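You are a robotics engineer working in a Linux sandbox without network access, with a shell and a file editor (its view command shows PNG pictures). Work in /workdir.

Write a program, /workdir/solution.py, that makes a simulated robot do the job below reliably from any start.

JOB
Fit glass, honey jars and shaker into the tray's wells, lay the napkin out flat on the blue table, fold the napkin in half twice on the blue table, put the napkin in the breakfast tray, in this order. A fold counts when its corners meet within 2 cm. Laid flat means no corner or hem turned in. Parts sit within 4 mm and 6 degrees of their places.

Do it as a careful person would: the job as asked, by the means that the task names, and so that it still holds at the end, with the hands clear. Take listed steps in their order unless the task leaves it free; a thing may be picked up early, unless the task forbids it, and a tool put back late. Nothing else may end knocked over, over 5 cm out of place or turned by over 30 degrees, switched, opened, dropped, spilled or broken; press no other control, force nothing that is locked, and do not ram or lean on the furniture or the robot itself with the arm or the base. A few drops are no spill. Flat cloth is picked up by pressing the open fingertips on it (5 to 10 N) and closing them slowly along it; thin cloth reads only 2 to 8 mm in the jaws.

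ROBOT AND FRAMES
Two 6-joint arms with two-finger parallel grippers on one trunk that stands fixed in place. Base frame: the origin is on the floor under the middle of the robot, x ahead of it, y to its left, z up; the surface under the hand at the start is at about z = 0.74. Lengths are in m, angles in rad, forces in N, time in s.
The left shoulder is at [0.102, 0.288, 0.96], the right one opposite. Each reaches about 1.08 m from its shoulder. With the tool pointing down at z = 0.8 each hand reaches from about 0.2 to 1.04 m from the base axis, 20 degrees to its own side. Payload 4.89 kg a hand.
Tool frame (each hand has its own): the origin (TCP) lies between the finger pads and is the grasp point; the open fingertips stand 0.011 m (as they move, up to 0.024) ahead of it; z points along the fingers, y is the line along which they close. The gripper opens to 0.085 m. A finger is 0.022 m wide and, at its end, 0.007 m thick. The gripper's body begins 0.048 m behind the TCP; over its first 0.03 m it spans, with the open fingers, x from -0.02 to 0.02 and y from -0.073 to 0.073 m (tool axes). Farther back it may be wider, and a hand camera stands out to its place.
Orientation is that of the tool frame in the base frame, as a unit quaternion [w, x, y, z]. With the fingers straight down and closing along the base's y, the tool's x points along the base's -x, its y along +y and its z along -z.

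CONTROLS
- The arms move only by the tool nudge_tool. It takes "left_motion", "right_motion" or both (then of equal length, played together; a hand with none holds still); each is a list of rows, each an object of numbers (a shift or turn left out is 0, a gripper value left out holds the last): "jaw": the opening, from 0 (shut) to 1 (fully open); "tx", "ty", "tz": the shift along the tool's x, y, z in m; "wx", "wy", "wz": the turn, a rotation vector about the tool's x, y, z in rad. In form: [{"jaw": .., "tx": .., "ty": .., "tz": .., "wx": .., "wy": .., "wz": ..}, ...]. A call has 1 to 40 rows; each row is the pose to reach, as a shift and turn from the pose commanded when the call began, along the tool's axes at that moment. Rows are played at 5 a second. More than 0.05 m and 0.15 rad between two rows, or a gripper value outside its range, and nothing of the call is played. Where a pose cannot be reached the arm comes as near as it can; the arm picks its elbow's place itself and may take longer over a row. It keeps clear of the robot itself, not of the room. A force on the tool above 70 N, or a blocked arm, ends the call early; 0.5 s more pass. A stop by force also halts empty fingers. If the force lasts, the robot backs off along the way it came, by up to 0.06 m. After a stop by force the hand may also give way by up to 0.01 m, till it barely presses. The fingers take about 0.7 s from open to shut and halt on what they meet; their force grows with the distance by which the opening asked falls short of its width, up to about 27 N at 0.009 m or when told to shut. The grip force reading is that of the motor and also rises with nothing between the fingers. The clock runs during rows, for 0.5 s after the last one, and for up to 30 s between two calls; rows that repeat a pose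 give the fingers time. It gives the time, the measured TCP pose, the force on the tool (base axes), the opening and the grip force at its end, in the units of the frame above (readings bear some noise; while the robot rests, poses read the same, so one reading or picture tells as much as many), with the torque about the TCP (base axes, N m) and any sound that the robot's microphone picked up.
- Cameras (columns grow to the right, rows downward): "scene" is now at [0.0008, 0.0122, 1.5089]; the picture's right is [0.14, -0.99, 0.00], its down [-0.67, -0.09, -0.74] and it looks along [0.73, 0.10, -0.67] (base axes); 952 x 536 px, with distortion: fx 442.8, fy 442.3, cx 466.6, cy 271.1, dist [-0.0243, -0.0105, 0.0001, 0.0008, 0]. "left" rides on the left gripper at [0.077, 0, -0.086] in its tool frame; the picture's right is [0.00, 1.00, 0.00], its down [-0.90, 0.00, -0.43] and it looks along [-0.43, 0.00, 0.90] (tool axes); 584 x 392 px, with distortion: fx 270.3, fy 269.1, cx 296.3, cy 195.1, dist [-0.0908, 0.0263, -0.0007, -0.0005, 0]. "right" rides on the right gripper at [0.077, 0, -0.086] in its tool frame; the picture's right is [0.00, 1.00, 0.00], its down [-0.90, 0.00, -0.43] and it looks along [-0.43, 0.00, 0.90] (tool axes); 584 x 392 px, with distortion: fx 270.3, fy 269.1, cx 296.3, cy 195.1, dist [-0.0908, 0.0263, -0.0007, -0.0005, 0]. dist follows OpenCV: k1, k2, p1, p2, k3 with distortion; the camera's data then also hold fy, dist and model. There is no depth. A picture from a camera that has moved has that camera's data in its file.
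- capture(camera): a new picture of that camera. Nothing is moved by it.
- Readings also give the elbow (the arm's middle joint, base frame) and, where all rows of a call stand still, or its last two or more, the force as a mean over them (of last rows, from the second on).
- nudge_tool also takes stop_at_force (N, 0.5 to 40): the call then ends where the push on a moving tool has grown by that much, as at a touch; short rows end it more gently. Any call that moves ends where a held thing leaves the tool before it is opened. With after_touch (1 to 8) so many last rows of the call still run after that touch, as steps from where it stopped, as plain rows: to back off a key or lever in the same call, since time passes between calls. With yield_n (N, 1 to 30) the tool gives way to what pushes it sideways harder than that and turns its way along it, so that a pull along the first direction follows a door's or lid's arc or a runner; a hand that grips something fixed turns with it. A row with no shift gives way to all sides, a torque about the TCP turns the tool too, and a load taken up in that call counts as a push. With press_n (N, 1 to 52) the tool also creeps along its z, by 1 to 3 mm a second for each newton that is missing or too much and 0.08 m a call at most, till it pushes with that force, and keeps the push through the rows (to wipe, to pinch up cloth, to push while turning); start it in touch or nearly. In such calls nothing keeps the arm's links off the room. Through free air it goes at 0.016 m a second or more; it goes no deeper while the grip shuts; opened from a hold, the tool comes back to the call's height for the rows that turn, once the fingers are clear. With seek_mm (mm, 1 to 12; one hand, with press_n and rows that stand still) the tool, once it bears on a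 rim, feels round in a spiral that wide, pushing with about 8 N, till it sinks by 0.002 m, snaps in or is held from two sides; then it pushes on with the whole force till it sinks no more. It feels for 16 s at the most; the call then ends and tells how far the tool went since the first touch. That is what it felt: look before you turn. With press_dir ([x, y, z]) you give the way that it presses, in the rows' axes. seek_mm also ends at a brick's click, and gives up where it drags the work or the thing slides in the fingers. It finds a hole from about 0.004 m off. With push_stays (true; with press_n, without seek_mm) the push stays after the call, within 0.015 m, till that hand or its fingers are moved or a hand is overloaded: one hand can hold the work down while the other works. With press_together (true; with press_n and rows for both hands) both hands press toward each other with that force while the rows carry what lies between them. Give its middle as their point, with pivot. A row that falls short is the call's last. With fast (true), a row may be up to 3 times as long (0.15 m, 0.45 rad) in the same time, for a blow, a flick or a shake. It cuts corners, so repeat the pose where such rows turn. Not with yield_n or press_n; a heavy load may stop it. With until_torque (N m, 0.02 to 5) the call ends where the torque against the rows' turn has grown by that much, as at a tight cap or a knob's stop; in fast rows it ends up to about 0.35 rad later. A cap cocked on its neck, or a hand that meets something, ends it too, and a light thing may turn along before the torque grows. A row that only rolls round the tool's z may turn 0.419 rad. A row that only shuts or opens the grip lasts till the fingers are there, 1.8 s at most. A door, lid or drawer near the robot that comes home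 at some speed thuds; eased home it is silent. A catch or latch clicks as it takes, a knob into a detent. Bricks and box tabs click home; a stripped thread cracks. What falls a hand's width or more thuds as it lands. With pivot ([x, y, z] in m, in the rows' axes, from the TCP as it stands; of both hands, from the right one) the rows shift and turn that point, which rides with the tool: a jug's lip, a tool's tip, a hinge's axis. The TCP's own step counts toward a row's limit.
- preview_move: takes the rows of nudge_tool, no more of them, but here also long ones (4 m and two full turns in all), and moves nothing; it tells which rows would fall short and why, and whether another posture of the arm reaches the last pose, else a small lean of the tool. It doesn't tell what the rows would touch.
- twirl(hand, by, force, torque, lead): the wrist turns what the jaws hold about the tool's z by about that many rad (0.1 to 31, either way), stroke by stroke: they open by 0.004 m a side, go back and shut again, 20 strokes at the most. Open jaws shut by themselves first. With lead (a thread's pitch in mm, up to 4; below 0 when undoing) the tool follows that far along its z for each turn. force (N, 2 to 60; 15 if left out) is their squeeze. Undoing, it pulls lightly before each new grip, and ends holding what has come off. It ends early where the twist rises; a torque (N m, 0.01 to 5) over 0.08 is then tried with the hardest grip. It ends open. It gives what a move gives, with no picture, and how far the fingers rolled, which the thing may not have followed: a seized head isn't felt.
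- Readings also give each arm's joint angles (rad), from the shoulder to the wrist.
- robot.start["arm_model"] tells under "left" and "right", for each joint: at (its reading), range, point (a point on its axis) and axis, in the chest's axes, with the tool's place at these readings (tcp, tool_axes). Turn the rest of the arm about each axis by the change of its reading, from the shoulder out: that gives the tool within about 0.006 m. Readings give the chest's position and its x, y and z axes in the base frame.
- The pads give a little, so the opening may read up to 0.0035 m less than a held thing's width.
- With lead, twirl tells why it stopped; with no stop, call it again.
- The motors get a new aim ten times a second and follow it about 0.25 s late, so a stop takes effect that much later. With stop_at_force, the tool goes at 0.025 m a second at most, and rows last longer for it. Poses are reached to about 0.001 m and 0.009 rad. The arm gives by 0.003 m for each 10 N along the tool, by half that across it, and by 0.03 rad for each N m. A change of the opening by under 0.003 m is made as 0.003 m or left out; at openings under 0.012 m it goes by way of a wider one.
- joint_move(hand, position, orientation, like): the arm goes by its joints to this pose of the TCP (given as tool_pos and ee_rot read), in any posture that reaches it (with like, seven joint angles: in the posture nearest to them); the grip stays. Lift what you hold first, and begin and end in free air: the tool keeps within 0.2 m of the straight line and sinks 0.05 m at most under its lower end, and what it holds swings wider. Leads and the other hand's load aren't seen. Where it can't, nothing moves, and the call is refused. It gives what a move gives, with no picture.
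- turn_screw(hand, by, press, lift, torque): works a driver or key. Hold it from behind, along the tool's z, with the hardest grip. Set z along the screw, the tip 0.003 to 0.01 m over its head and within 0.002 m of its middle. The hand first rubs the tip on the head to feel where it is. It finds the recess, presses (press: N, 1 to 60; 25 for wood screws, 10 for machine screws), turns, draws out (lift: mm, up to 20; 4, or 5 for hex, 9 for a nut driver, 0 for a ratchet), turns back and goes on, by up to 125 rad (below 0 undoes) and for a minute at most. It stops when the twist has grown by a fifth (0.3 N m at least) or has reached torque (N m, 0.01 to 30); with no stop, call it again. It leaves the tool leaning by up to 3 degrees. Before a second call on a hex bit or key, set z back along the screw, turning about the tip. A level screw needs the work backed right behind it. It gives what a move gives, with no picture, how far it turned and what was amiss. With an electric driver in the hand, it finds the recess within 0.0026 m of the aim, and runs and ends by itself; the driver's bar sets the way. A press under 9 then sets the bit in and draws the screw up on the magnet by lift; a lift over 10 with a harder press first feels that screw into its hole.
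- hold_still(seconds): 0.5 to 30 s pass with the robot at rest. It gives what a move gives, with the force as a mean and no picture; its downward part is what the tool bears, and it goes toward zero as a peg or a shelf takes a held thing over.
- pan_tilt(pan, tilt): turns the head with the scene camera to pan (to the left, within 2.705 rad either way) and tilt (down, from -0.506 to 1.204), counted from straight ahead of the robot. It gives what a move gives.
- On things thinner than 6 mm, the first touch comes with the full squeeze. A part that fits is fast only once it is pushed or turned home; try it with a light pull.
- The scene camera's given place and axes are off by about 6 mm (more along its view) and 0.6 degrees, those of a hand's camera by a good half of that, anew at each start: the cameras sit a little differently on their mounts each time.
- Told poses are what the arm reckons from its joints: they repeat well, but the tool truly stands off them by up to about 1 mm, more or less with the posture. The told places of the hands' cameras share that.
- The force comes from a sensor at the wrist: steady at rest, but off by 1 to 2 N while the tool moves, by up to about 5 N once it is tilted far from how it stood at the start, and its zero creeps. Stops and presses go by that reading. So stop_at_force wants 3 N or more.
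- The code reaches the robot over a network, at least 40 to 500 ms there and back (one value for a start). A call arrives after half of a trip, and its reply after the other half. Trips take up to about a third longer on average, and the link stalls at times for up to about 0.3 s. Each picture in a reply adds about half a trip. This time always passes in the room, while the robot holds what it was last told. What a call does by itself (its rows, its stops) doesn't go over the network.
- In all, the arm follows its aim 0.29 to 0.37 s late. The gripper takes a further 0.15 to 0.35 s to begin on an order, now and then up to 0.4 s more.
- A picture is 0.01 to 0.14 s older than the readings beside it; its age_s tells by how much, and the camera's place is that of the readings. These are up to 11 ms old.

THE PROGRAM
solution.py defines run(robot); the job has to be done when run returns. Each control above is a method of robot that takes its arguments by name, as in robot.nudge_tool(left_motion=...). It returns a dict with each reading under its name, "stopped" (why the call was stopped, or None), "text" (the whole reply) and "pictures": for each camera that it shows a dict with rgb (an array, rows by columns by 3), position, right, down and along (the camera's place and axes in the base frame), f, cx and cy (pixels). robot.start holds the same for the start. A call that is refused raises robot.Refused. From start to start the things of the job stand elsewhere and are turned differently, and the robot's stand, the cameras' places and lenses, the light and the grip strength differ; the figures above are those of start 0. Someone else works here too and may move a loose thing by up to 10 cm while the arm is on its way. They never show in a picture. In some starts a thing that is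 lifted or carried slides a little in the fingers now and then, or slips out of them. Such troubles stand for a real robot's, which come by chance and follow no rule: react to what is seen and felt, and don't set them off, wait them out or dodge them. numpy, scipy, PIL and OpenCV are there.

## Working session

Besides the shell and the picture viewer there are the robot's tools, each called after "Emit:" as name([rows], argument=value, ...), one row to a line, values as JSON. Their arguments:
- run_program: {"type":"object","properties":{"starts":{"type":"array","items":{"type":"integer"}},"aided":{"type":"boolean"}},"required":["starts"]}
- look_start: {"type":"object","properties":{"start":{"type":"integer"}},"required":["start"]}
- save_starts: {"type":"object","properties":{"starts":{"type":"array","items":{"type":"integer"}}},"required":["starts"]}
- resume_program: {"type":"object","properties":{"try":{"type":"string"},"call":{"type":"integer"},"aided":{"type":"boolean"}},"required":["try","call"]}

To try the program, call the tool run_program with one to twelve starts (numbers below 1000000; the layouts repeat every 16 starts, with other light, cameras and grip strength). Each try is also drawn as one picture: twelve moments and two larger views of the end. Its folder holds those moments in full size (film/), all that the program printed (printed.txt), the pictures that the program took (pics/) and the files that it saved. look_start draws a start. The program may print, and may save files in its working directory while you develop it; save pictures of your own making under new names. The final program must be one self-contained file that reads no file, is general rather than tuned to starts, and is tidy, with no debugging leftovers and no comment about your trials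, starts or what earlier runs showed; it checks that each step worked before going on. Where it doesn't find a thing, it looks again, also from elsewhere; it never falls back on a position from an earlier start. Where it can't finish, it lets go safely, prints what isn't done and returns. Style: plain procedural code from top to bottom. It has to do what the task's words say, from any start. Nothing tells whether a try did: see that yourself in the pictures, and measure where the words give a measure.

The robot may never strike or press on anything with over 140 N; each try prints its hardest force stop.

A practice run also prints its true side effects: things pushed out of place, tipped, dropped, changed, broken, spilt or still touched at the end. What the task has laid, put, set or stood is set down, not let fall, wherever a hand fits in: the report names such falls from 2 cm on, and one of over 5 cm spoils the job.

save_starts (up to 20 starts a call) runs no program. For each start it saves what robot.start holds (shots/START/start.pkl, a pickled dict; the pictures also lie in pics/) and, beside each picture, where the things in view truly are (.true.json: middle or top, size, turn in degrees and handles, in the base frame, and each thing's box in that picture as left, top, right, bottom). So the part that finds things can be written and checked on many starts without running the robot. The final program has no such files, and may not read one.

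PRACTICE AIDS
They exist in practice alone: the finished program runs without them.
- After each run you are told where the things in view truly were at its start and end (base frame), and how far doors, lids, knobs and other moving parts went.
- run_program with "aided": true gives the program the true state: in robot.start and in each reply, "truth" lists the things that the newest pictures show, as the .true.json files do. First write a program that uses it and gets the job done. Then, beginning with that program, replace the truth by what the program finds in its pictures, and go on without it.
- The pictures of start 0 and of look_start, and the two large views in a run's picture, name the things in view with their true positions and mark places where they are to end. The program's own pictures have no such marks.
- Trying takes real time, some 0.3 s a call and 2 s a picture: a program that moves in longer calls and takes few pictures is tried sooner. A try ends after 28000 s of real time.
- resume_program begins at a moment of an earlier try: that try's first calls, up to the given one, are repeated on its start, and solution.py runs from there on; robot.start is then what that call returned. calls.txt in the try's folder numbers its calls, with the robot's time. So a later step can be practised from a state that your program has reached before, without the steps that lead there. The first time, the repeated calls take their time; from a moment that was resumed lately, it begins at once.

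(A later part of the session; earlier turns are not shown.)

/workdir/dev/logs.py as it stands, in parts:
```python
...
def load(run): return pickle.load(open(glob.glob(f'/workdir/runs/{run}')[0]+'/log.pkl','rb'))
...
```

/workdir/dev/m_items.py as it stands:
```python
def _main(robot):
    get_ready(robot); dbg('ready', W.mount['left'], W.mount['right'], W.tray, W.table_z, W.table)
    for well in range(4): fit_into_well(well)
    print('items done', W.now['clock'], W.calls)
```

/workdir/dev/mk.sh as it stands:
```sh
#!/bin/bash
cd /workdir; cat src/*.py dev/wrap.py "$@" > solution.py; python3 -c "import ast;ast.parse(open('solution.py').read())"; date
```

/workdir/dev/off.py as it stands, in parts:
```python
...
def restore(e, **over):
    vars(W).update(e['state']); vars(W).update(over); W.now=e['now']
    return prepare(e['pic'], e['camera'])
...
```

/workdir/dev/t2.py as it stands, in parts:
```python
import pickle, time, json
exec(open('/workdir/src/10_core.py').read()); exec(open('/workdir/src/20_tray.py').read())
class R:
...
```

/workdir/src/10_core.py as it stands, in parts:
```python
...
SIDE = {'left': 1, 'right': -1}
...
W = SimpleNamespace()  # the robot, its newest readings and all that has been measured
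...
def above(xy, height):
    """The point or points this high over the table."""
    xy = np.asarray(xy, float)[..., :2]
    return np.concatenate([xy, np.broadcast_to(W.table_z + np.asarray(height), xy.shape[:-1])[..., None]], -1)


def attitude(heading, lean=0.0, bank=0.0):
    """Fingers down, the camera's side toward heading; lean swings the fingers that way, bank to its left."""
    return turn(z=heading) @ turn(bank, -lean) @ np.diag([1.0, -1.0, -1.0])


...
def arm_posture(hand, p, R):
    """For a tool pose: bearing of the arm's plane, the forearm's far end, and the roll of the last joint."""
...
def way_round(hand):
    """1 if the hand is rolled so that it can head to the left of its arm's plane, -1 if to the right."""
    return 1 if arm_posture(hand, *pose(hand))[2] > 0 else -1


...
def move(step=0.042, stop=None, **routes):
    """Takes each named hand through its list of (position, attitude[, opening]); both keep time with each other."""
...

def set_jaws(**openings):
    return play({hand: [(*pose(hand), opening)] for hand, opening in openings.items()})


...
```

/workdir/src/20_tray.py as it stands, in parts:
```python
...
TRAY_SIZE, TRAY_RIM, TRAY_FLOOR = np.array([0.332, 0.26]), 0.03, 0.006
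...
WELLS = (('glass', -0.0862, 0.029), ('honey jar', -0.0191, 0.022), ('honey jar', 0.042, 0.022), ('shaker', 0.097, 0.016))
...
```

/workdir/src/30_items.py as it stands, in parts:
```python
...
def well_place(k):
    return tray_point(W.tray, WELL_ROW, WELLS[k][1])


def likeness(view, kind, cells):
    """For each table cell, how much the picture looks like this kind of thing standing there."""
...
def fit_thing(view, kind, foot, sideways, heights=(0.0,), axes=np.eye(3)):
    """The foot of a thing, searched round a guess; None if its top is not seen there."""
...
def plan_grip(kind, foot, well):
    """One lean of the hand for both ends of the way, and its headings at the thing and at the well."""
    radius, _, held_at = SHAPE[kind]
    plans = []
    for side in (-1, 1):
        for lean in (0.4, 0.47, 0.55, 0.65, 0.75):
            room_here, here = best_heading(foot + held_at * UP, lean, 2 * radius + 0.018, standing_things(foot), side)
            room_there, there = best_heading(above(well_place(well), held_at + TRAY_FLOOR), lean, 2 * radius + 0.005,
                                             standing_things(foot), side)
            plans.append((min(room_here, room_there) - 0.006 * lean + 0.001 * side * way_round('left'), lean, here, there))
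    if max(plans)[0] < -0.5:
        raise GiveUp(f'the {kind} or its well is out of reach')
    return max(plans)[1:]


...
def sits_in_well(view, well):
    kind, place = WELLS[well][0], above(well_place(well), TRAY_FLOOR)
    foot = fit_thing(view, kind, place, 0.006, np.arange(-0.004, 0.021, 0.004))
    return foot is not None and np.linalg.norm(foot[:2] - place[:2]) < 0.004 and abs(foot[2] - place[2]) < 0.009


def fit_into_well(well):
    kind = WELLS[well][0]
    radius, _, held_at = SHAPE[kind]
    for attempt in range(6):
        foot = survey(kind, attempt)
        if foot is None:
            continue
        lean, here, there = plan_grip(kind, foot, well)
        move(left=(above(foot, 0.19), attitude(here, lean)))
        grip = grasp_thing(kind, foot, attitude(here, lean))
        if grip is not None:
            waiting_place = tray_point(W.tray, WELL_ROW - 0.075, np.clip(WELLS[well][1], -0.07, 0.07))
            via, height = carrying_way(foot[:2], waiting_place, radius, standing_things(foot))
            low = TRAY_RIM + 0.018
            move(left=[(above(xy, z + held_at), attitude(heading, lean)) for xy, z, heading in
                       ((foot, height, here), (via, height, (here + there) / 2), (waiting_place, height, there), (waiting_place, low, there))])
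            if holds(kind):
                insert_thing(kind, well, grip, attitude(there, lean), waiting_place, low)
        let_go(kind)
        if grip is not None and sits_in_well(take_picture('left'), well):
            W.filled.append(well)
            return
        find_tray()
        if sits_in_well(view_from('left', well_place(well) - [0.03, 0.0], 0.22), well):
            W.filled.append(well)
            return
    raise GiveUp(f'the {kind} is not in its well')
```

```bash
cd /workdir; dev/mk.sh dev/m_items.py; cat dev/logs.py dev/off.py dev/base.py
```

```text
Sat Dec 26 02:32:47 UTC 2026
import pickle, glob, sys, numpy as np, cv2
def load(run): return pickle.load(open(glob.glob(f'/workdir/runs/{run}')[0]+'/log.pkl','rb'))
def mont(ims, cols, scale=1.0, name='a'):
    ims=[cv2.resize(i,None,fx=scale,fy=scale,interpolation=cv2.INTER_AREA if scale<1 else cv2.INTER_CUBIC) for i in ims]
    h=max(i.shape[0] for i in ims); w=max(i.shape[1] for i in ims)
    ims=[np.pad(i,((0,h-i.shape[0]),(0,w-i.shape[1]),(0,0))) for i in ims]
    ims+= [np.zeros_like(ims[0])]*(-len(ims)%cols)
    cv2.imwrite(f'/workdir/v/{name}.png',np.vstack([np.hstack(ims[k:k+cols]) for k in range(0,len(ims),cols)])[:,:,::-1])
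def label(im,t):
    im=np.ascontiguousarray(im); cv2.putText(im,t,(4,22),0,0.7,(255,60,60),2); return im
import glob, sys, time
sys.path.insert(0,'/workdir/dev')
from logs import *
for f in sorted(glob.glob('/workdir/src/[1-8]*.py')): exec(open(f).read())
def restore(e, **over):
    vars(W).update(e['state']); vars(W).update(over); W.now=e['now']
    return prepare(e['pic'], e['camera'])
NAMES={'juice glass': 'glass', 'honey jar': 'honey jar', 'salt shaker': 'shaker'}
def items_of(e): return [(NAMES[t['name']], np.array(t['centre'][:2]), t['foot_top_z'][0], t['tilt']) for t in e['truth'] if t['name'] in NAMES]
import time, pickle
import numpy as np, cv2
from scipy.spatial.transform import Rotation as Rot

S = {}
DOWN = np.diag([-1.0, 1.0, -1.0])

def rz(a): return Rot.from_rotvec([0, 0, a]).as_matrix()
def ry(a): return Rot.from_rotvec([0, a, 0]).as_matrix()
def rx(a): return Rot.from_rotvec([a, 0, 0]).as_matrix()
def ori(yaw=0.0, tilt=0.0, roll=0.0):
    return rz(yaw) @ ry(-tilt) @ DOWN @ rz(roll)
def pose(h):
    r = S['last']; q = r[h + '_ee_rot']
    return np.array(r[h + '_tool_pos']), Rot.from_quat([q[1], q[2], q[3], q[0]]).as_matrix()
def init(robot):
    S['robot'] = robot; S['last'] = dict(robot.start); S['n'] = 0
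def note(r):
    S['last'].update(r); return r
def rows_for(h, path):
    p0, R0 = pose(h); rows = []
    for p, R, j in path:
        t = R0.T @ (p - p0); w = Rot.from_matrix(R0.T @ R).as_rotvec()
        row = dict(zip(('tx', 'ty', 'tz', 'wx', 'wy', 'wz'), map(float, (*t, *w))))
        if j is not None: row['jaw'] = float(j)
        rows.append(row)
    return rows
def line(a, b, n):
    w = Rot.from_matrix(a[1].T @ b[1]).as_rotvec()
    return [(a[0] + (b[0] - a[0]) * k / n, a[1] @ Rot.from_rotvec(w * k / n).as_matrix(), b[2] if len(b) > 2 else None) for k in range(1, n + 1)]
def steps(a, b, v=0.045, w=0.14):
    return max(1, int(np.ceil(max(np.linalg.norm(b[0] - a[0]) / v, Rot.from_matrix(a[1].T @ b[1]).magnitude() / w))))
def play(paths, **kw):
    n = len(next(iter(paths.values())))
    for i in range(0, n, 40):
        t = time.time()
        r = note(S['robot'].nudge_tool(**{h + '_motion': rows_for(h, p[i:i + 40]) for h, p in paths.items()}, **kw))
        print('nudge', min(40, n - i), 'clock', r['clock'], 'real %.1f' % (time.time() - t), r['stopped'], list(r.get('pictures', {})), [(h, r[h + '_tool_pos'], r[h + '_ft_force'], r[h + '_width']) for h in paths])
        if r['stopped']: break
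    return r
def go(v=0.045, kw={}, **goals):
    goals = {h: (np.array(g[0], float), *g[1:]) for h, g in goals.items()}
    n = max(steps(pose(h), g, v) for h, g in goals.items())
    return play({h: line(pose(h), g, n) for h, g in goals.items()}, **kw)
def snap(c, name=None):
    t = time.time()
    r = note(S['robot'].capture(camera=c)); S['n'] += 1
    print('snap', c, 'real %.1f' % (time.time() - t))
    pickle.dump(r, open('%s.pkl' % (name or 'p%02d' % S['n']), 'wb'))
    return r['pictures'][c]
def napkin():
    for t in S['last'].get('truth', []):
        if t['name'] == 'napkin':
            print('NAPKIN', {k: t[k] for k in t if k not in ('name', 'box')}); return t
def jaw(h, w, n=1, **kw):
    p, R = pose(h); w0 = S['last'][h + '_width']
    return play({h: [(p, R, min(1, max(0, (w0 + (w - w0) * k / n) / 0.085))) for k in range(1, n + 1)]}, **kw)
def pinch(h, xy, R, w=0.035, f=7, z=0.74):
    go(**{h: ([xy[0], xy[1], z + 0.07], R, w / 0.085)})
    go(**{h: ([xy[0], xy[1], z + 0.035], R)})
    go(v=0.005, kw=dict(stop_at_force=4), **{h: ([xy[0], xy[1], z + 0.005], R)})
    p, R = pose(h)
    js = [w / 0.085] * 3 + list(np.linspace(w / 0.085, 0, 12)) + [0] * 3
    r = play({h: [(p, R, j) for j in js]}, press_n=f)
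    print(r['text'])
def look_at(cam, target, up=(0, 0, 1)):
    cam = np.array(cam, float); a = np.array(target, float) - cam; a /= np.linalg.norm(a)
    d = -np.array(up, float); d -= a * (d @ a); d /= np.linalg.norm(d)
    r = np.cross(d, a)
    C = np.array([[0, 1, 0], [-0.902, 0, -0.431], [-0.431, 0, 0.902]]).T
    R = Rot.from_matrix(np.array([r, d, a]).T @ C.T).as_matrix()
    return cam - R @ np.array([0.077, 0, -0.086]), R
def flat_ori(xdir, tilt=0.0):
    """tool down with its x along xdir, leaning forward by tilt"""
    x = np.array([xdir[0], xdir[1], 0.0]); x /= np.linalg.norm(x); z = np.array([0, 0, -1.0])
    return ry(-tilt) @ np.array([x, np.cross(z, x), z]).T
def hem_grip(corner, along, inward, d=0.018, w=0.035, inset=0.016):
    along = np.array(along, float); along /= np.linalg.norm(along)
    n = np.array([-along[1], along[0]]); n *= np.sign(n @ np.array(inward))
    return np.array(corner[:2]) + along * inset + n * (d - w / 2), flat_ori(-along)
def pinch2(grips, w=0.035, f=7, z=0.74, n=10):
    go(**{h: ([*g[0], z + 0.12], g[1], w / 0.085) for h, g in grips.items()})
    pass
    go(v=0.03, **{h: ([*g[0], z + 0.029], g[1]) for h, g in grips.items()})
    js = [w / 0.085] * 5 + list(np.linspace(w / 0.085, 0, n)) + [0] * 2
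    play({h: [(*pose(h), j) for j in js] for h in grips}, press_n=f)
def path2(ways, v=0.03, **kw):
    """ways: hand -> list of (p, R)"""
    out = {h: [] for h in ways}; cur = {h: pose(h) for h in ways}
    for k in range(len(next(iter(ways.values())))):
        g = {h: (np.array(ways[h][k][0], float), *ways[h][k][1:]) for h in ways}
        n = max(steps(cur[h], g[h], v) for h in ways)
        for h in ways: out[h] += line(cur[h], g[h], n); cur[h] = g[h]
    return play(out, **kw)
def diag_grip(corner, inward, d=0.025):
    n = np.array(inward, float); n /= np.linalg.norm(n)
    return np.array(corner[:2]) + n * d, flat_ori(-n)
def wrench(h):
    r = S['last']; R = pose(h)[1]
    print('   W', h, 'z', r[h + '_tool_pos'][2], 'F', np.round(R.T @ r.get(h + '_mean force', r[h + '_ft_force']), 2), 'T', np.round(R.T @ r[h + '_ft_torque'], 3), 'ydir_z %.4f xdir_z %.4f' % (R[2, 1], R[2, 0]), 'w', r[h + '_width'], r[h + '_grasp_force'])
def pinch1(h, xy, R, w=0.035, f=7, z=0.74, js=None, pre=3):
    tip = np.interp(w, [0, 0.02, 0.04, 0.06, 0.085], [0.0245, 0.0245, 0.023, 0.0195, 0.011])
    go(**{h: ([*xy, z + 0.08], R, w / 0.085)})
    go(v=0.03, **{h: ([*xy, z + tip + 0.004], R)})
    play({h: [(*pose(h), w / 0.085)] * pre + [(*pose(h), j / 0.085) for j in js]}, press_n=f)
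    wd = S['last'][h + '_width']; print('PINCH', h, np.round(xy, 3), w, f, len(js), '->', wd)
    return wd
def release(hands, w=0.05, z=None):
    play({h: [(*pose(h), j / 0.085) for j in (w / 2, w)] for h in hands})
    go(v=0.03, **{h: (pose(h)[0] + [0, 0, 0.08], pose(h)[1]) for h in hands})
def overview(y=-0.12):
    go(right=([0.80, y, 1.08], ori(0, 0.0, 0), 1.0), left=([0.62, 0.36, 1.0], ori(), 1.0))
    snap('right'); return napkin()
def overview(y=-0.14):
    go(right=([0.86, y, 1.08], ori(0, -0.1, 0), 1.0), left=([0.62, 0.36, 1.0], ori(), 1.0))
    snap('right'); return napkin()
def overview(y=-0.14):
    go(right=([0.76, y, 1.12], ori(0, -0.15, 0), 1.0), left=([0.62, 0.36, 1.0], ori(), 1.0))
    snap('right'); return napkin()
```

Emit:
run_program(starts=[4,5,6,7,8,9])

```text
start 4: the program ran to its end; ended at 154 s after 108 calls; force stops 0; side effects: none; picture: runs/016_start4/film.png
truly, at the start (base frame, m): breakfast tray middle [0.84, 0.429, 0.755], turned -178.0 degrees; juice glass middle [0.951, 0.233, 0.783], turned -87.0 degrees; honey jar middle [0.777, 0.243, 0.77], turned -84.0 degrees; honey jar middle [0.871, 0.222, 0.77], turned -117.0 degrees; salt shaker middle [0.913, 0.113, 0.773], turned -59.0 degrees; napkin middle [0.823, -0.12, 0.759], its own corners [[0.855, -0.084, 0.74], [0.915, -0.179, 0.743], [0.846, -0.227, 0.741], [0.706, -0.003, 0.742]], 25% lying open; blue table top [0.89, 0.1, 0.74], turned 0.0 degrees; breakfast tray top [0.802, 0.427, 0.746], turned -178.0 degrees
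truly, at the end (base frame, m): breakfast tray middle [0.843, 0.433, 0.755], turned -180.0 degrees; juice glass middle [0.965, 0.347, 0.789], turned -83.0 degrees; honey jar middle [0.963, 0.414, 0.776], turned -131.0 degrees; honey jar middle [0.964, 0.476, 0.776], turned -45.0 degrees; salt shaker middle [0.963, 0.53, 0.779], turned 33.0 degrees; napkin middle [0.823, -0.12, 0.759], its own corners [[0.855, -0.084, 0.74], [0.915, -0.179, 0.743], [0.846, -0.227, 0.741], [0.706, -0.003, 0.742]], 25% lying open; blue table top [0.89, 0.1, 0.74], turned 0.0 degrees; breakfast tray top [0.805, 0.433, 0.746], turned -180.0 degrees; burner grate middle [0.917, 0.877, 0.965], turned 0.0 degrees; burner grate middle [0.684, 0.877, 0.965], turned 0.0 degrees
truly, parts that move: back right burner knob turns from 0 (shut) to 180 (open) degrees: 0 at the start, 0 to 0 on the way, 0 at the end
items done 153.5 108

start 5: the program ran to its end; ended at 173 s after 127 calls; force stops 0; side effects: none; picture: runs/016_start5/film.png
truly, at the start (base frame, m): breakfast tray middle [0.819, 0.4, 0.755], turned -180.0 degrees; juice glass middle [0.889, 0.223, 0.783], turned -87.0 degrees; honey jar middle [0.788, 0.22, 0.77], turned -112.0 degrees; honey jar middle [0.849, 0.094, 0.77], turned -98.0 degrees; salt shaker middle [0.916, 0.119, 0.773], turned -112.0 degrees; napkin middle [0.823, -0.12, 0.759], its own corners [[0.855, -0.084, 0.74], [0.915, -0.179, 0.743], [0.846, -0.227, 0.741], [0.706, -0.003, 0.742]], 25% lying open; blue table top [0.89, 0.1, 0.74], turned 0.0 degrees; breakfast tray top [0.781, 0.4, 0.746], turned -180.0 degrees
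truly, at the end (base frame, m): breakfast tray middle [0.819, 0.4, 0.755], turned -180.0 degrees; juice glass middle [0.941, 0.314, 0.789], turned -86.0 degrees; honey jar middle [0.94, 0.38, 0.776], turned -156.0 degrees; honey jar middle [0.849, 0.094, 0.77], turned -98.0 degrees; salt shaker middle [0.938, 0.499, 0.779], turned -20.0 degrees; napkin middle [0.823, -0.12, 0.759], its own corners [[0.855, -0.084, 0.74], [0.915, -0.179, 0.743], [0.846, -0.227, 0.741], [0.706, -0.003, 0.742]], 25% lying open; blue table top [0.89, 0.1, 0.74], turned 0.0 degrees; breakfast tray top [0.781, 0.4, 0.746], turned -180.0 degrees; burner cap middle [0.918, 0.878, 0.954], turned 0.0 degrees; burner grate middle [0.917, 0.877, 0.965], turned 0.0 degrees
truly, parts that move: back right burner knob turns from 0 (shut) to 180 (open) degrees: 0 at the start, 0 to 0 on the way, 0 at the end
items done 173.0 127

start 6: the program ran to its end; ended at 191 s after 141 calls; force stops 0; side effects: none; picture: runs/016_start6/film.png
truly, at the start (base frame, m): breakfast tray middle [0.851, 0.406, 0.755], turned -176.0 degrees; juice glass middle [0.912, 0.211, 0.783], turned -95.0 degrees; honey jar middle [0.79, 0.209, 0.77], turned -72.0 degrees; honey jar middle [0.87, 0.121, 0.77], turned -130.0 degrees; salt shaker middle [0.778, 0.119, 0.773], turned -74.0 degrees; napkin middle [0.823, -0.12, 0.759], its own corners [[0.855, -0.084, 0.74], [0.915, -0.179, 0.743], [0.846, -0.227, 0.741], [0.706, -0.003, 0.742]], 25% lying open; blue table top [0.89, 0.1, 0.74], turned 0.0 degrees; breakfast tray top [0.813, 0.404, 0.746], turned -176.0 degrees; back right burner knob middle [0.522, 0.836, 0.869], turned to 0.0 degrees (shut 0.0, open 180.0)
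truly, at the end (base frame, m): breakfast tray middle [0.854, 0.413, 0.755], turned -178.0 degrees; juice glass middle [0.979, 0.332, 0.789], turned -90.0 degrees; honey jar middle [0.975, 0.398, 0.776], turned -108.0 degrees; honey jar middle [0.973, 0.461, 0.776], turned -51.0 degrees; salt shaker middle [0.971, 0.514, 0.779], turned 18.0 degrees; napkin middle [0.823, -0.12, 0.759], its own corners [[0.855, -0.084, 0.74], [0.915, -0.179, 0.743], [0.846, -0.227, 0.741], [0.706, -0.003, 0.742]], 25% lying open; blue table top [0.89, 0.1, 0.74], turned 0.0 degrees; breakfast tray top [0.816, 0.411, 0.746], turned -178.0 degrees; burner grate middle [0.917, 0.877, 0.965], turned 0.0 degrees
truly, parts that move: back right burner knob turns from 0 (shut) to 180 (open) degrees: 0 at the start, 0 to 0 on the way, 0 at the end
items done 190.6 141

start 7: the program ran to its end; ended at 141 s after 99 calls; force stops 0; side effects: none; picture: runs/016_start7/film.png
truly, at the start (base frame, m): breakfast tray middle [0.826, 0.418, 0.755], turned 177.0 degrees; juice glass middle [0.902, 0.219, 0.783], turned -95.0 degrees; honey jar middle [0.783, 0.238, 0.77], turned -75.0 degrees; honey jar middle [0.894, 0.091, 0.77], turned -116.0 degrees; salt shaker middle [0.773, 0.12, 0.773], turned -110.0 degrees; napkin middle [0.823, -0.12, 0.759], its own corners [[0.855, -0.084, 0.74], [0.915, -0.179, 0.743], [0.846, -0.227, 0.741], [0.706, -0.003, 0.742]], 25% lying open; blue table top [0.89, 0.1, 0.74], turned 0.0 degrees; breakfast tray top [0.788, 0.419, 0.746], turned 177.0 degrees
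truly, at the end (base frame, m): breakfast tray middle [0.826, 0.418, 0.755], turned 177.0 degrees; juice glass middle [0.943, 0.326, 0.789], turned -89.0 degrees; honey jar middle [0.946, 0.392, 0.776], turned -127.0 degrees; honey jar middle [0.949, 0.453, 0.776], turned -145.0 degrees; salt shaker middle [0.951, 0.51, 0.779], turned -20.0 degrees; napkin middle [0.823, -0.12, 0.759], its own corners [[0.855, -0.084, 0.74], [0.915, -0.179, 0.743], [0.846, -0.227, 0.741], [0.706, -0.003, 0.742]], 25% lying open; blue table top [0.89, 0.1, 0.74], turned 0.0 degrees; breakfast tray top [0.788, 0.419, 0.746], turned 177.0 degrees; burner cap middle [0.918, 0.878, 0.954], turned 0.0 degrees; burner grate middle [0.917, 0.877, 0.965], turned 0.0 degrees
truly, parts that move: back right burner knob turns from 0 (shut) to 180 (open) degrees: 0 at the start, 0 to 0 on the way, 0 at the end
items done 140.9 99

start 8: the program ran to its end; ended at 147 s after 94 calls; force stops 0; side effects: none; picture: runs/016_start8/film.png
truly, at the start (base frame, m): breakfast tray middle [0.808, 0.419, 0.755], turned 178.0 degrees; juice glass middle [0.947, 0.23, 0.783], turned -97.0 degrees; honey jar middle [0.844, 0.241, 0.77], turned -93.0 degrees; honey jar middle [0.903, 0.112, 0.77], turned -89.0 degrees; salt shaker middle [0.794, 0.163, 0.773], turned -108.0 degrees; napkin middle [0.823, -0.12, 0.759], its own corners [[0.855, -0.084, 0.74], [0.915, -0.179, 0.743], [0.846, -0.227, 0.741], [0.706, -0.003, 0.742]], 25% lying open; blue table top [0.89, 0.1, 0.74], turned 0.0 degrees; breakfast tray top [0.77, 0.42, 0.746], turned 178.0 degrees
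truly, at the end (base frame, m): breakfast tray middle [0.808, 0.419, 0.755], turned 178.0 degrees; juice glass middle [0.926, 0.328, 0.789], turned -91.0 degrees; honey jar middle [0.928, 0.397, 0.776], turned -138.0 degrees; honey jar middle [0.903, 0.112, 0.77], turned -89.0 degrees; salt shaker middle [0.931, 0.514, 0.779], turned -28.0 degrees; napkin middle [0.823, -0.12, 0.759], its own corners [[0.855, -0.084, 0.74], [0.915, -0.179, 0.743], [0.846, -0.227, 0.741], [0.706, -0.003, 0.742]], 25% lying open; blue table top [0.89, 0.1, 0.74], turned 0.0 degrees; breakfast tray top [0.77, 0.42, 0.746], turned 178.0 degrees; burner cap middle [0.918, 0.878, 0.954], turned 0.0 degrees; burner grate middle [0.917, 0.877, 0.965], turned 0.0 degrees; burner cap middle [0.685, 0.878, 0.954], turned 0.0 degrees; burner grate middle [0.684, 0.877, 0.965], turned 0.0 degrees
truly, parts that move: back right burner knob turns from 0 (shut) to 180 (open) degrees: 0 at the start, 0 to 0 on the way, 0 at the end
items done 146.2 94

start 9: the program ran to its end; ended at 215 s after 164 calls; force stops 0; side effects: none; picture: runs/016_start9/film.png
truly, at the start (base frame, m): breakfast tray middle [0.835, 0.414, 0.755], turned 178.0 degrees; juice glass middle [0.907, 0.229, 0.783], turned -87.0 degrees; honey jar middle [0.769, 0.229, 0.77], turned -97.0 degrees; honey jar middle [0.925, 0.145, 0.77], turned -122.0 degrees; salt shaker middle [0.882, 0.056, 0.773], turned -97.0 degrees; napkin middle [0.823, -0.12, 0.759], its own corners [[0.855, -0.084, 0.74], [0.915, -0.179, 0.743], [0.846, -0.227, 0.741], [0.706, -0.003, 0.742]], 25% lying open; blue table top [0.89, 0.1, 0.74], turned 0.0 degrees; breakfast tray top [0.797, 0.415, 0.746], turned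 178.0 degrees
truly, at the end (base frame, m): breakfast tray middle [0.835, 0.414, 0.755], turned 178.0 degrees; juice glass middle [0.954, 0.324, 0.789], turned -89.0 degrees; honey jar middle [0.955, 0.39, 0.776], turned -144.0 degrees; honey jar middle [0.925, 0.145, 0.77], turned -122.0 degrees; salt shaker middle [0.959, 0.507, 0.779], turned -11.0 degrees; napkin middle [0.823, -0.12, 0.759], its own corners [[0.855, -0.084, 0.74], [0.915, -0.179, 0.743], [0.846, -0.227, 0.741], [0.706, -0.003, 0.742]], 25% lying open; blue table top [0.89, 0.1, 0.74], turned 0.0 degrees; breakfast tray top [0.797, 0.415, 0.746], turned 178.0 degrees; burner cap middle [0.918, 0.878, 0.954], turned 0.0 degrees; burner grate middle [0.917, 0.877, 0.965], turned 0.0 degrees
truly, parts that move: back right burner knob turns from 0 (shut) to 180 (open) degrees: 0 at the start, 0 to 0 on the way, 0 at the end; front right burner knob turns from 0 (shut) to 180 (open) degrees: 0 at the start, 0 to 0 on the way, 0 at the end
items done 214.7 164
```

```bash
cd /workdir; cut -c1-230 runs/016_start8/dev.txt | sed -n 45,85p
```

```text
[44] PIC 20 left grasp_thing<fit_into_well 
[45] nudge 1 set_jaws t 65.1  l [0.8436, 0.2424, 0.7943] w 0.0408 
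[46] nudge 10 fit_into_well t 68.1  l [0.8519, 0.3996, 0.8409] w 0.0408 
[47] PIC 21 left insert_thing<fit_into_well 
[48] nudge 2 bring_foot t 70.2  l [0.928, 0.3971, 0.8427] w 0.0408 
[49] nudge 1 bring_foot t 71.3  l [0.9285, 0.3969, 0.8426] w 0.0408 
[50] PIC 22 left insert_thing<fit_into_well 
[51] nudge 1 bring_foot t 72.9  l [0.9286, 0.3972, 0.8241] w 0.0408 
[52] PIC 23 left insert_thing<fit_into_well 
[53] nudge 10 lower_foot t 76.3 {'stop_at_force': 5} l [0.9284, 0.3976, 0.8004] w 0.0408 stopped in row 10 (left hand): the force on the tool changed by as much as was asked; the commanded pose now l
[54] nudge 1 set_jaws t 78.0  l [0.9284, 0.3976, 0.8004] w 0.0469 
[55] nudge 2 let_go t 79.4  l [0.9283, 0.3976, 0.8802] w 0.0469 
[56] PIC 24 left fit_into_well 
[57] nudge 8 survey t 82.6  l [0.7065, 0.1675, 0.9579] w 0.0847 
[58] PIC 25 left survey<fit_into_well 
[59] nudge 20 fit_into_well t 88.4  l [0.7877, 0.1448, 0.9457] w 0.0847 
[60] nudge 20 fit_into_well t 89.6  l [0.7869, 0.1451, 0.9451] w 0.0847 
[61] nudge 20 grasp_thing t 91.4  l [0.7867, 0.1458, 0.9439] w 0.0598 
[62] PIC 26 left grasp_thing<fit_into_well 
[63] nudge 21 grasp_thing t 93.0  l [0.7868, 0.1457, 0.9425] w 0.0598 
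[64] nudge 1 set_jaws t 94.5  l [0.7867, 0.1458, 0.9425] w 0.0649 
[65] nudge 2 let_go t 95.9  l [0.7865, 0.1454, 0.8814] w 0.0649 
[66] PIC 27 scene find_tray<fit_into_well 
[67] nudge 21 find_tray t 101.6  l [0.8406, 0.3922, 0.9659] w 0.0847 
[68] PIC 28 left find_tray<fit_into_well 
[69] nudge 4 fit_into_well t 103.9  l [0.8834, 0.4592, 0.8469] w 0.0847 
[70] PIC 29 left fit_into_well 
[71] nudge 9 survey t 107.2  l [0.7069, 0.1654, 0.9546] w 0.0847 
[72] PIC 30 left survey<fit_into_well 
[73] nudge 21 fit_into_well t 113.3  l [0.7473, 0.1636, 0.9428] w 0.0847 
[74] nudge 21 fit_into_well t 118.5  l [0.7878, 0.1629, 0.9306] w 0.0847 
[75] nudge 2 grasp_thing t 120.5  l [0.7881, 0.163, 0.8758] w 0.0479 
[76] PIC 31 left grasp_thing<fit_into_well 
[77] nudge 1 grasp_thing t 122.1  l [0.7933, 0.1632, 0.8363] w 0.0479 
[78] nudge 1 grasp_thing t 124.8 {'stop_at_force': 6} l [0.7931, 0.164, 0.7956] w 0.0479 
[79] PIC 32 left grasp_thing<fit_into_well 
[80] nudge 1 set_jaws t 127.0  l [0.793, 0.164, 0.7957] w 0.0299 
[81] nudge 17 fit_into_well t 131.4  l [0.8531, 0.4894, 0.8438] w 0.0299 
[82] PIC 33 left insert_thing<fit_into_well 
[83] nudge 2 bring_foot t 133.2  l [0.9308, 0.5119, 0.8437] w 0.0299 
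[84] nudge 1 bring_foot t 134.4  l [0.9318, 0.5122, 0.844] w 0.0299 
```

```bash
cd /workdir; for s in 4 5 6 7 9; do echo == $s; grep -n -E "stopped|left the|touch|force|blocked|short" runs/016_start$s/dev.txt | grep -v "stop_at_force': [56]} l \[[-0-9., ]*\] w [0-9.]* *$" | cut -c1-200; done
```

```text
== 4
34:[33] nudge 10 lower_foot t 40.7 {'stop_at_force': 5} l [0.9623, 0.347, 0.8138] w 0.0568 stopped in row 10 (left hand): the force on the tool changed by as much as was asked; the commanded pose now 
54:[53] nudge 10 lower_foot t 65.2 {'stop_at_force': 5} l [0.96, 0.4141, 0.7992] w 0.0408 stopped in row 10 (left hand): the force on the tool changed by as much as was asked; the commanded pose now l
76:[75] nudge 10 lower_foot t 99.4 {'stop_at_force': 5} l [0.9593, 0.4725, 0.8006] w 0.0408 stopped in row 10 (left hand): the force on the tool changed by as much as was asked; the commanded pose now
99:[98] nudge 11 lower_foot t 126.3 {'stop_at_force': 5} l [0.9568, 0.5298, 0.815] w 0.0296 stopped in row 7 (left hand): the force on the tool changed by as much as was asked; the commanded pose now 
== 5
36:[35] nudge 10 lower_foot t 42.6 {'stop_at_force': 5} l [0.9394, 0.315, 0.8143] w 0.0564 stopped in row 10 (left hand): the force on the tool changed by as much as was asked; the commanded pose now 
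58:[57] nudge 10 lower_foot t 66.3 {'stop_at_force': 5} l [0.9389, 0.3811, 0.8143] w 0.0407 stopped in row 7 (left hand): the force on the tool changed by as much as was asked; the commanded pose now 
59:[58] nudge 2 insert_thing t 69.2 {'press_n': 8, 'seek_mm': 6, 'press_dir': [-0.3819922459052816, 0.002407892603586398, 0.9241623916398289]} l [0.9394, 0.3814, 0.8008] w 0.0407 stopped in row 2 (lef
123:[122] nudge 10 lower_foot t 165.2 {'stop_at_force': 5} l [0.9385, 0.4984, 0.8167] w 0.03 stopped in row 7 (left hand): the force on the tool changed by as much as was asked; the commanded pose now
124:[123] nudge 2 insert_thing t 169.2 {'press_n': 8, 'seek_mm': 6, 'press_dir': [-0.386637763104003, -0.0016962528595547144, 0.9222301029939165]} l [0.9385, 0.4971, 0.8014] w 0.03 stopped in row 2 (l
== 6
34:[33] nudge 10 lower_foot t 37.9 {'stop_at_force': 5} l [0.9762, 0.3288, 0.814] w 0.0554 stopped in row 10 (left hand): the force on the tool changed by as much as was asked; the commanded pose now 
55:[54] nudge 10 lower_foot t 61.8 {'stop_at_force': 5} l [0.9727, 0.395, 0.7988] w 0.0407 stopped in row 10 (left hand): the force on the tool changed by as much as was asked; the commanded pose now 
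109:[108] nudge 10 lower_foot t 138.9 {'stop_at_force': 5} l [0.9684, 0.456, 0.7992] w 0.0407 stopped in row 10 (left hand): the force on the tool changed by as much as was asked; the commanded pose n
132:[131] nudge 10 lower_foot t 163.6 {'stop_at_force': 5} l [0.9645, 0.5106, 0.8155] w 0.0295 stopped in row 5 (left hand): the force on the tool changed by as much as was asked; the commanded pose n
134:[133] nudge 3 lower_foot t 182.9 {'stop_at_force': 5} l [0.9706, 0.511, 0.8013] w 0.0295 stopped in row 3 (left hand): the force on the tool changed by as much as was asked; the commanded pose now
== 7
34:[33] nudge 10 lower_foot t 46.6 {'stop_at_force': 5} l [0.9419, 0.3259, 0.8122] w 0.056 stopped in row 10 (left hand): the force on the tool changed by as much as was asked; the commanded pose now 
55:[54] nudge 10 lower_foot t 74.3 {'stop_at_force': 5} l [0.9459, 0.3921, 0.7974] w 0.0409 stopped in row 10 (left hand): the force on the tool changed by as much as was asked; the commanded pose now
75:[74] nudge 10 lower_foot t 101.5 {'stop_at_force': 5} l [0.9487, 0.4531, 0.7978] w 0.0409 stopped in row 10 (left hand): the force on the tool changed by as much as was asked; the commanded pose no
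97:[96] nudge 10 lower_foot t 138.0 {'stop_at_force': 5} l [0.9512, 0.5095, 0.7993] w 0.0296 stopped in row 10 (left hand): the force on the tool changed by as much as was asked; the commanded pose no
== 9
37:[36] nudge 10 lower_foot t 41.7 {'stop_at_force': 5} l [0.9589, 0.3232, 0.8287] w 0.0557 stopped in row 6 (left hand): the force on the tool changed by as much as was asked; the commanded pose now 
38:[37] nudge 2 insert_thing t 46.2 {'press_n': 8, 'seek_mm': 6, 'press_dir': [-0.3899043202899798, 0.001758362222617861, 0.9208536958613475]} l [0.9564, 0.3228, 0.821] w 0.0557 stopped in row 2 (left
39:[38] nudge 4 lower_foot t 47.4 {'stop_at_force': 5} l [0.9563, 0.3228, 0.821] w 0.0557 stopped in row 3 (left hand): the force on the tool changed by as much as was asked; the commanded pose now li
61:[60] nudge 10 lower_foot t 71.9 {'stop_at_force': 5} l [0.9547, 0.3893, 0.8038] w 0.0403 stopped in row 10 (left hand): the force on the tool changed by as much as was asked; the commanded pose now
162:[161] nudge 10 lower_foot t 211.8 {'stop_at_force': 5} l [0.9589, 0.5079, 0.8009] w 0.0294 stopped in row 10 (left hand): the force on the tool changed by as much as was asked; the commanded pose 
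```

```bash
cd /workdir; grep -n -E " (1[5-9]|2[0-9]) fit_into_well" runs/016_start{5,6,9}/dev.txt | cut -c1-140; cat runs/016_start8/calls.txt | sed -n 58,62p | cut -c1-1500; sed -n 37,48p runs/016_start9/dev.txt | cut -c1-500
```

```text
runs/016_start5/dev.txt:66:[65] nudge 20 fit_into_well t 80.7  l [0.7736, 0.1252, 0.9445] w 0.0848 
runs/016_start5/dev.txt:67:[66] nudge 20 fit_into_well t 81.8  l [0.7732, 0.1257, 0.9446] w 0.0848 
runs/016_start5/dev.txt:81:[80] nudge 20 fit_into_well t 102.5  l [0.7922, 0.1379, 0.9443] w 0.0848 
runs/016_start5/dev.txt:82:[81] nudge 20 fit_into_well t 103.4  l [0.7917, 0.1383, 0.9437] w 0.0848 
runs/016_start5/dev.txt:94:[93] nudge 20 fit_into_well t 123.3  l [0.8446, 0.0852, 0.949] w 0.0848 
runs/016_start5/dev.txt:107:[106] nudge 20 fit_into_well t 143.5  l [0.7593, 0.1476, 0.944] w 0.0848 
runs/016_start5/dev.txt:108:[107] nudge 20 fit_into_well t 145.0  l [0.7778, 0.1453, 0.941] w 0.0848 
runs/016_start5/dev.txt:115:[114] nudge 16 fit_into_well t 158.7  l [0.8629, 0.4711, 0.8432] w 0.03 
runs/016_start6/dev.txt:61:[60] nudge 20 fit_into_well t 72.9  l [0.7809, 0.1415, 0.9445] w 0.0853 
runs/016_start6/dev.txt:62:[61] nudge 20 fit_into_well t 73.7  l [0.7805, 0.1416, 0.9436] w 0.0853 
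runs/016_start6/dev.txt:76:[75] nudge 21 fit_into_well t 93.3  l [0.8328, 0.0901, 0.9452] w 0.0853 
runs/016_start6/dev.txt:77:[76] nudge 21 fit_into_well t 94.2  l [0.8314, 0.091, 0.9454] w 0.0853 
runs/016_start6/dev.txt:90:[89] nudge 20 fit_into_well t 113.0  l [0.7408, 0.1487, 0.9432] w 0.0853 
runs/016_start6/dev.txt:91:[90] nudge 20 fit_into_well t 117.7  l [0.855, 0.1231, 0.9322] w 0.0853 
runs/016_start6/dev.txt:99:[98] nudge 17 fit_into_well t 130.2  l [0.892, 0.4518, 0.8407] w 0.0407 
runs/016_start6/dev.txt:122:[121] nudge 15 fit_into_well t 156.1  l [0.8899, 0.4784, 0.8422] w 0.0295 
runs/016_start9/dev.txt:67:[66] nudge 21 fit_into_well t 82.0  l [0.7934, 0.1537, 0.9461] w 0.0851 
runs/016_start9/dev.txt:68:[67] nudge 21 fit_into_well t 82.9  l [0.7928, 0.1548, 0.9455] w 0.0851 
runs/016_start9/dev.txt:81:[80] nudge 20 fit_into_well t 102.6  l [0.7746, 0.1167, 0.9432] w 0.0851 
runs/016_start9/dev.txt:82:[81] nudge 20 fit_into_well t 103.5  l [0.7745, 0.1177, 0.9433] w 0.0851 
runs/016_start9/dev.txt:96:[95] nudge 21 fit_into_well t 123.8  l [0.8262, 0.0726, 0.9463] w 0.0851 
runs/016_start9/dev.txt:97:[96] nudge 21 fit_into_well t 124.7  l [0.8247, 0.0727, 0.9459] w 0.0851 
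runs/016_start9/dev.txt:109:[108] nudge 20 fit_into_well t 143.5  l [0.7278, 0.1249, 0.9426] w 0.0851 
runs/016_start9/dev.txt:110:[109] nudge 20 fit_into_well t 148.2  l [0.8431, 0.0715, 0.9316] w 0.0851 
runs/016_start9/dev.txt:154:[153] nudge 15 fit_into_well t 204.9  l [0.8842, 0.4817, 0.8426] w 0.0294 
58 82.9 s capture
59 88.4 s nudge_tool
60 89.6 s nudge_tool
61 91.4 s nudge_tool
62 91.7 s capture
[36] nudge 10 lower_foot t 41.7 {'stop_at_force': 5} l [0.9589, 0.3232, 0.8287] w 0.0557 stopped in row 6 (left hand): the force on the tool changed by as much as was asked; the commanded pose now li
[37] nudge 2 insert_thing t 46.2 {'press_n': 8, 'seek_mm': 6, 'press_dir': [-0.3899043202899798, 0.001758362222617861, 0.9208536958613475]} l [0.9564, 0.3228, 0.821] w 0.0557 stopped in row 2 (left hand): it sank and bears again, or is held from two sides; the commanded pose is now th
[38] nudge 4 lower_foot t 47.4 {'stop_at_force': 5} l [0.9563, 0.3228, 0.821] w 0.0557 stopped in row 3 (left hand): the force on the tool changed by as much as was asked; the commanded pose now li
[39] nudge 1 set_jaws t 49.1  l [0.9564, 0.3229, 0.821] w 0.0627 
[40] nudge 2 let_go t 50.2  l [0.9565, 0.3229, 0.8795] w 0.0627 
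[41] PIC 17 left fit_into_well 
[42] nudge 8 survey t 52.7  l [0.7008, 0.1609, 0.9553] w 0.0848 
[43] PIC 18 left survey<fit_into_well 
[44] nudge 3 fit_into_well t 54.7  l [0.7697, 0.2291, 0.9309] w 0.0851 
[45] nudge 2 grasp_thing t 55.8  l [0.7692, 0.2285, 0.875] w 0.0602 
[46] PIC 19 left grasp_thing<fit_into_well 
[47] nudge 1 grasp_thing t 56.9  l [0.7703, 0.2302, 0.8337] w 0.0602 
```

```bash
cd /workdir; cat > dev/t8.py <<'E'
from off import *
import sys
for run in sorted(glob.glob('/workdir/runs/016*'))+glob.glob('/workdir/runs/015_start2'):
    L=pickle.load(open(run+'/log.pkl','rb'))
    for i,e in enumerate(L):
        if e['camera']=='left' and e['tag'].startswith('fit_into_well'):
            v=restore(e); k=len(W.filled); kind=WELLS[k][0]; place=above(well_place(k),TRAY_FLOOR)
            foot=fit_thing(v,kind,place,0.006,np.arange(-0.004,0.021,0.004))
            like=likeness(v,kind,(place if foot is None else foot)[None,:2])
            print(run[-6:],i,k,kind[:5],'resp %.3f'%W.response,None if foot is None else np.round((foot-place)*1000,1),'like %.2f'%like[0], 'camz %.3f'%(v.at[2]-W.table_z))
E
cd dev; python3 t8.py
```

```text
start4 17 0 glass resp 0.397 [0.9 0.2 1. ] like 0.41 camz 0.257
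start4 24 1 honey resp 0.479 [-0.7 -0.3 -1.8] like 0.56 camz 0.257
start4 31 2 honey resp 0.484 [ 0.9 -0.7 -3. ] like 0.54 camz 0.257
start4 38 3 shake resp 0.415 [ 6.6 -0.9 -2.5] like 0.48 camz 0.252
start4 41 3 shake resp 0.781 [-0.6 -1.2  3.9] like 1.14 camz 0.227
start5 17 0 glass resp 0.446 [ 1.6 -0.3  2.7] like 0.47 camz 0.251
start5 24 1 honey resp 0.465 [ 0.9 -1.2 -2.1] like 0.66 camz 0.247
start5 29 2 honey resp 0.139 [-3.5  1.1 -6.7] like -0.25 camz 0.220
start5 34 3 shake resp 0.043 None like -1.11 camz 0.221
start5 39 3 shake resp 0.047 None like -1.14 camz 0.221
start5 46 3 shake resp 0.334 [-0.8  1.3  2.5] like 0.54 camz 0.250
start6 17 0 glass resp 0.394 [ 1.4 -0.   1.5] like 0.28 camz 0.251
start6 24 1 honey resp 0.535 [ 0.6 -0.3 -0.8] like 0.94 camz 0.252
start6 29 2 honey resp 0.159 [-4.1 -0.3 -4.1] like -0.52 camz 0.222
start6 34 2 honey resp 0.176 [-4.1 -0.8 -6.7] like -0.48 camz 0.221
start6 41 2 honey resp 0.493 [ 0.1  1.7 -0.9] like 0.95 camz 0.251
start6 48 3 shake resp 0.424 [5.9 2.4 1.6] like 0.59 camz 0.254
start6 51 3 shake resp 0.887 [-0.1 -1.7  1.2] like 1.29 camz 0.222
start7 17 0 glass resp 0.303 [0.8 0.3 1.2] like 0.16 camz 0.246
start7 24 1 honey resp 0.487 [ 0.9  0.  -1.9] like 0.57 camz 0.246
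start7 31 2 honey resp 0.484 [ 0.5  0.1 -2.1] like 0.67 camz 0.246
start7 38 3 shake resp 0.399 [0.4 1.1 2. ] like 0.49 camz 0.246
start8 17 0 glass resp 0.418 [ 0.3 -0.3  0.6] like 0.34 camz 0.247
start8 24 1 honey resp 0.499 [ 0.5  0.7 -0.8] like 0.51 camz 0.246
start8 29 2 honey resp 0.151 [-3.5  1.9 -6.7] like -0.34 camz 0.217
start8 36 3 shake resp 0.520 [-0.5  1.1 -0.9] like 0.52 camz 0.246
start9 17 0 glass resp 0.351 [ 1.5 -0.2  1. ] like 0.29 camz 0.249
start9 24 1 honey resp 0.505 [-0.2 -1.2 -1.5] like 0.69 camz 0.250
start9 29 2 honey resp 0.156 [-3.3 -0.2 -6.7] like -0.46 camz 0.221
start9 34 3 shake resp 0.018 None like -1.05 camz 0.220
start9 39 3 shake resp 0.056 None like -1.03 camz 0.219
start9 44 3 shake resp 0.070 None like -1.06 camz 0.220
start9 49 3 shake resp 0.083 None like -1.10 camz 0.220
start9 54 3 shake resp 0.059 None like -1.10 camz 0.220
start9 61 3 shake resp 0.443 [ 0.5 -1.2 -2.8] like 0.48 camz 0.250
start2 17 0 glass resp 0.486 [ 0.9 -0.2  3. ] like 0.46 camz 0.256
start2 24 1 honey resp 0.457 [-0.2  0.5 -2.3] like 0.87 camz 0.260
start2 31 2 honey resp 0.453 [ 0.8  1.2 -1.4] like 0.67 camz 0.257
start2 38 3 shake resp 0.430 [0.4 0.9 0.5] like 0.59 camz 0.259
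```

```bash
cd /workdir; python3 - <<'E'
import re
s=open('src/30_items.py').read()
s=s.replace("""    return foot is not None and np.linalg.norm(foot[:2] - place[:2]) < 0.004 and abs(foot[2] - place[2]) < 0.009
""","""    return (foot is not None and np.linalg.norm(foot[:2] - place[:2]) < 0.004 and abs(foot[2] - place[2]) < 0.009
            and likeness(view, kind, foot[None, :2])[0] > 0)
""")
s=s.replace("plans.append((min(room_here, room_there) - 0.006 * lean + 0.001 * side * way_round('left'), lean, here, there))","plans.append((min(room_here, room_there) - 0.006 * lean + 0.001 * side * way_round('left'), side, lean, here, there))")
s=s.replace('"""One lean of the hand for both ends of the way, and its headings at the thing and at the well."""','"""The side that the hand heads to, one lean for both ends of the way, and the headings at the thing and at the well."""')
s=s.replace("""        lean, here, there = plan_grip(kind, foot, well)
""","""        side, lean, here, there = plan_grip(kind, foot, well)
        roll_over('left', side)
""")
open('src/30_items.py','w').write(s)
s=open('src/10_core.py').read()
s=s.replace('''def set_jaws(''','''def roll_over(hand, side):
    """Rolls the hand round, close to the body, if it is to head to the other side of its arm."""
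    if way_round(hand) != side:
        p = above([0.55, 0.3 * SIDE[hand]], 0.28)
        plane = arm_posture(hand, p, attitude(0.0))[0]
        move(**{hand: [(p, attitude(plane - 0.8 * side)), (p, attitude(plane + 0.8 * side))]})


def set_jaws(''')
open('src/10_core.py','w').write(s)
E
dev/mk.sh dev/m_items.py
```

```text
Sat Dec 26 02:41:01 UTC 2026
```

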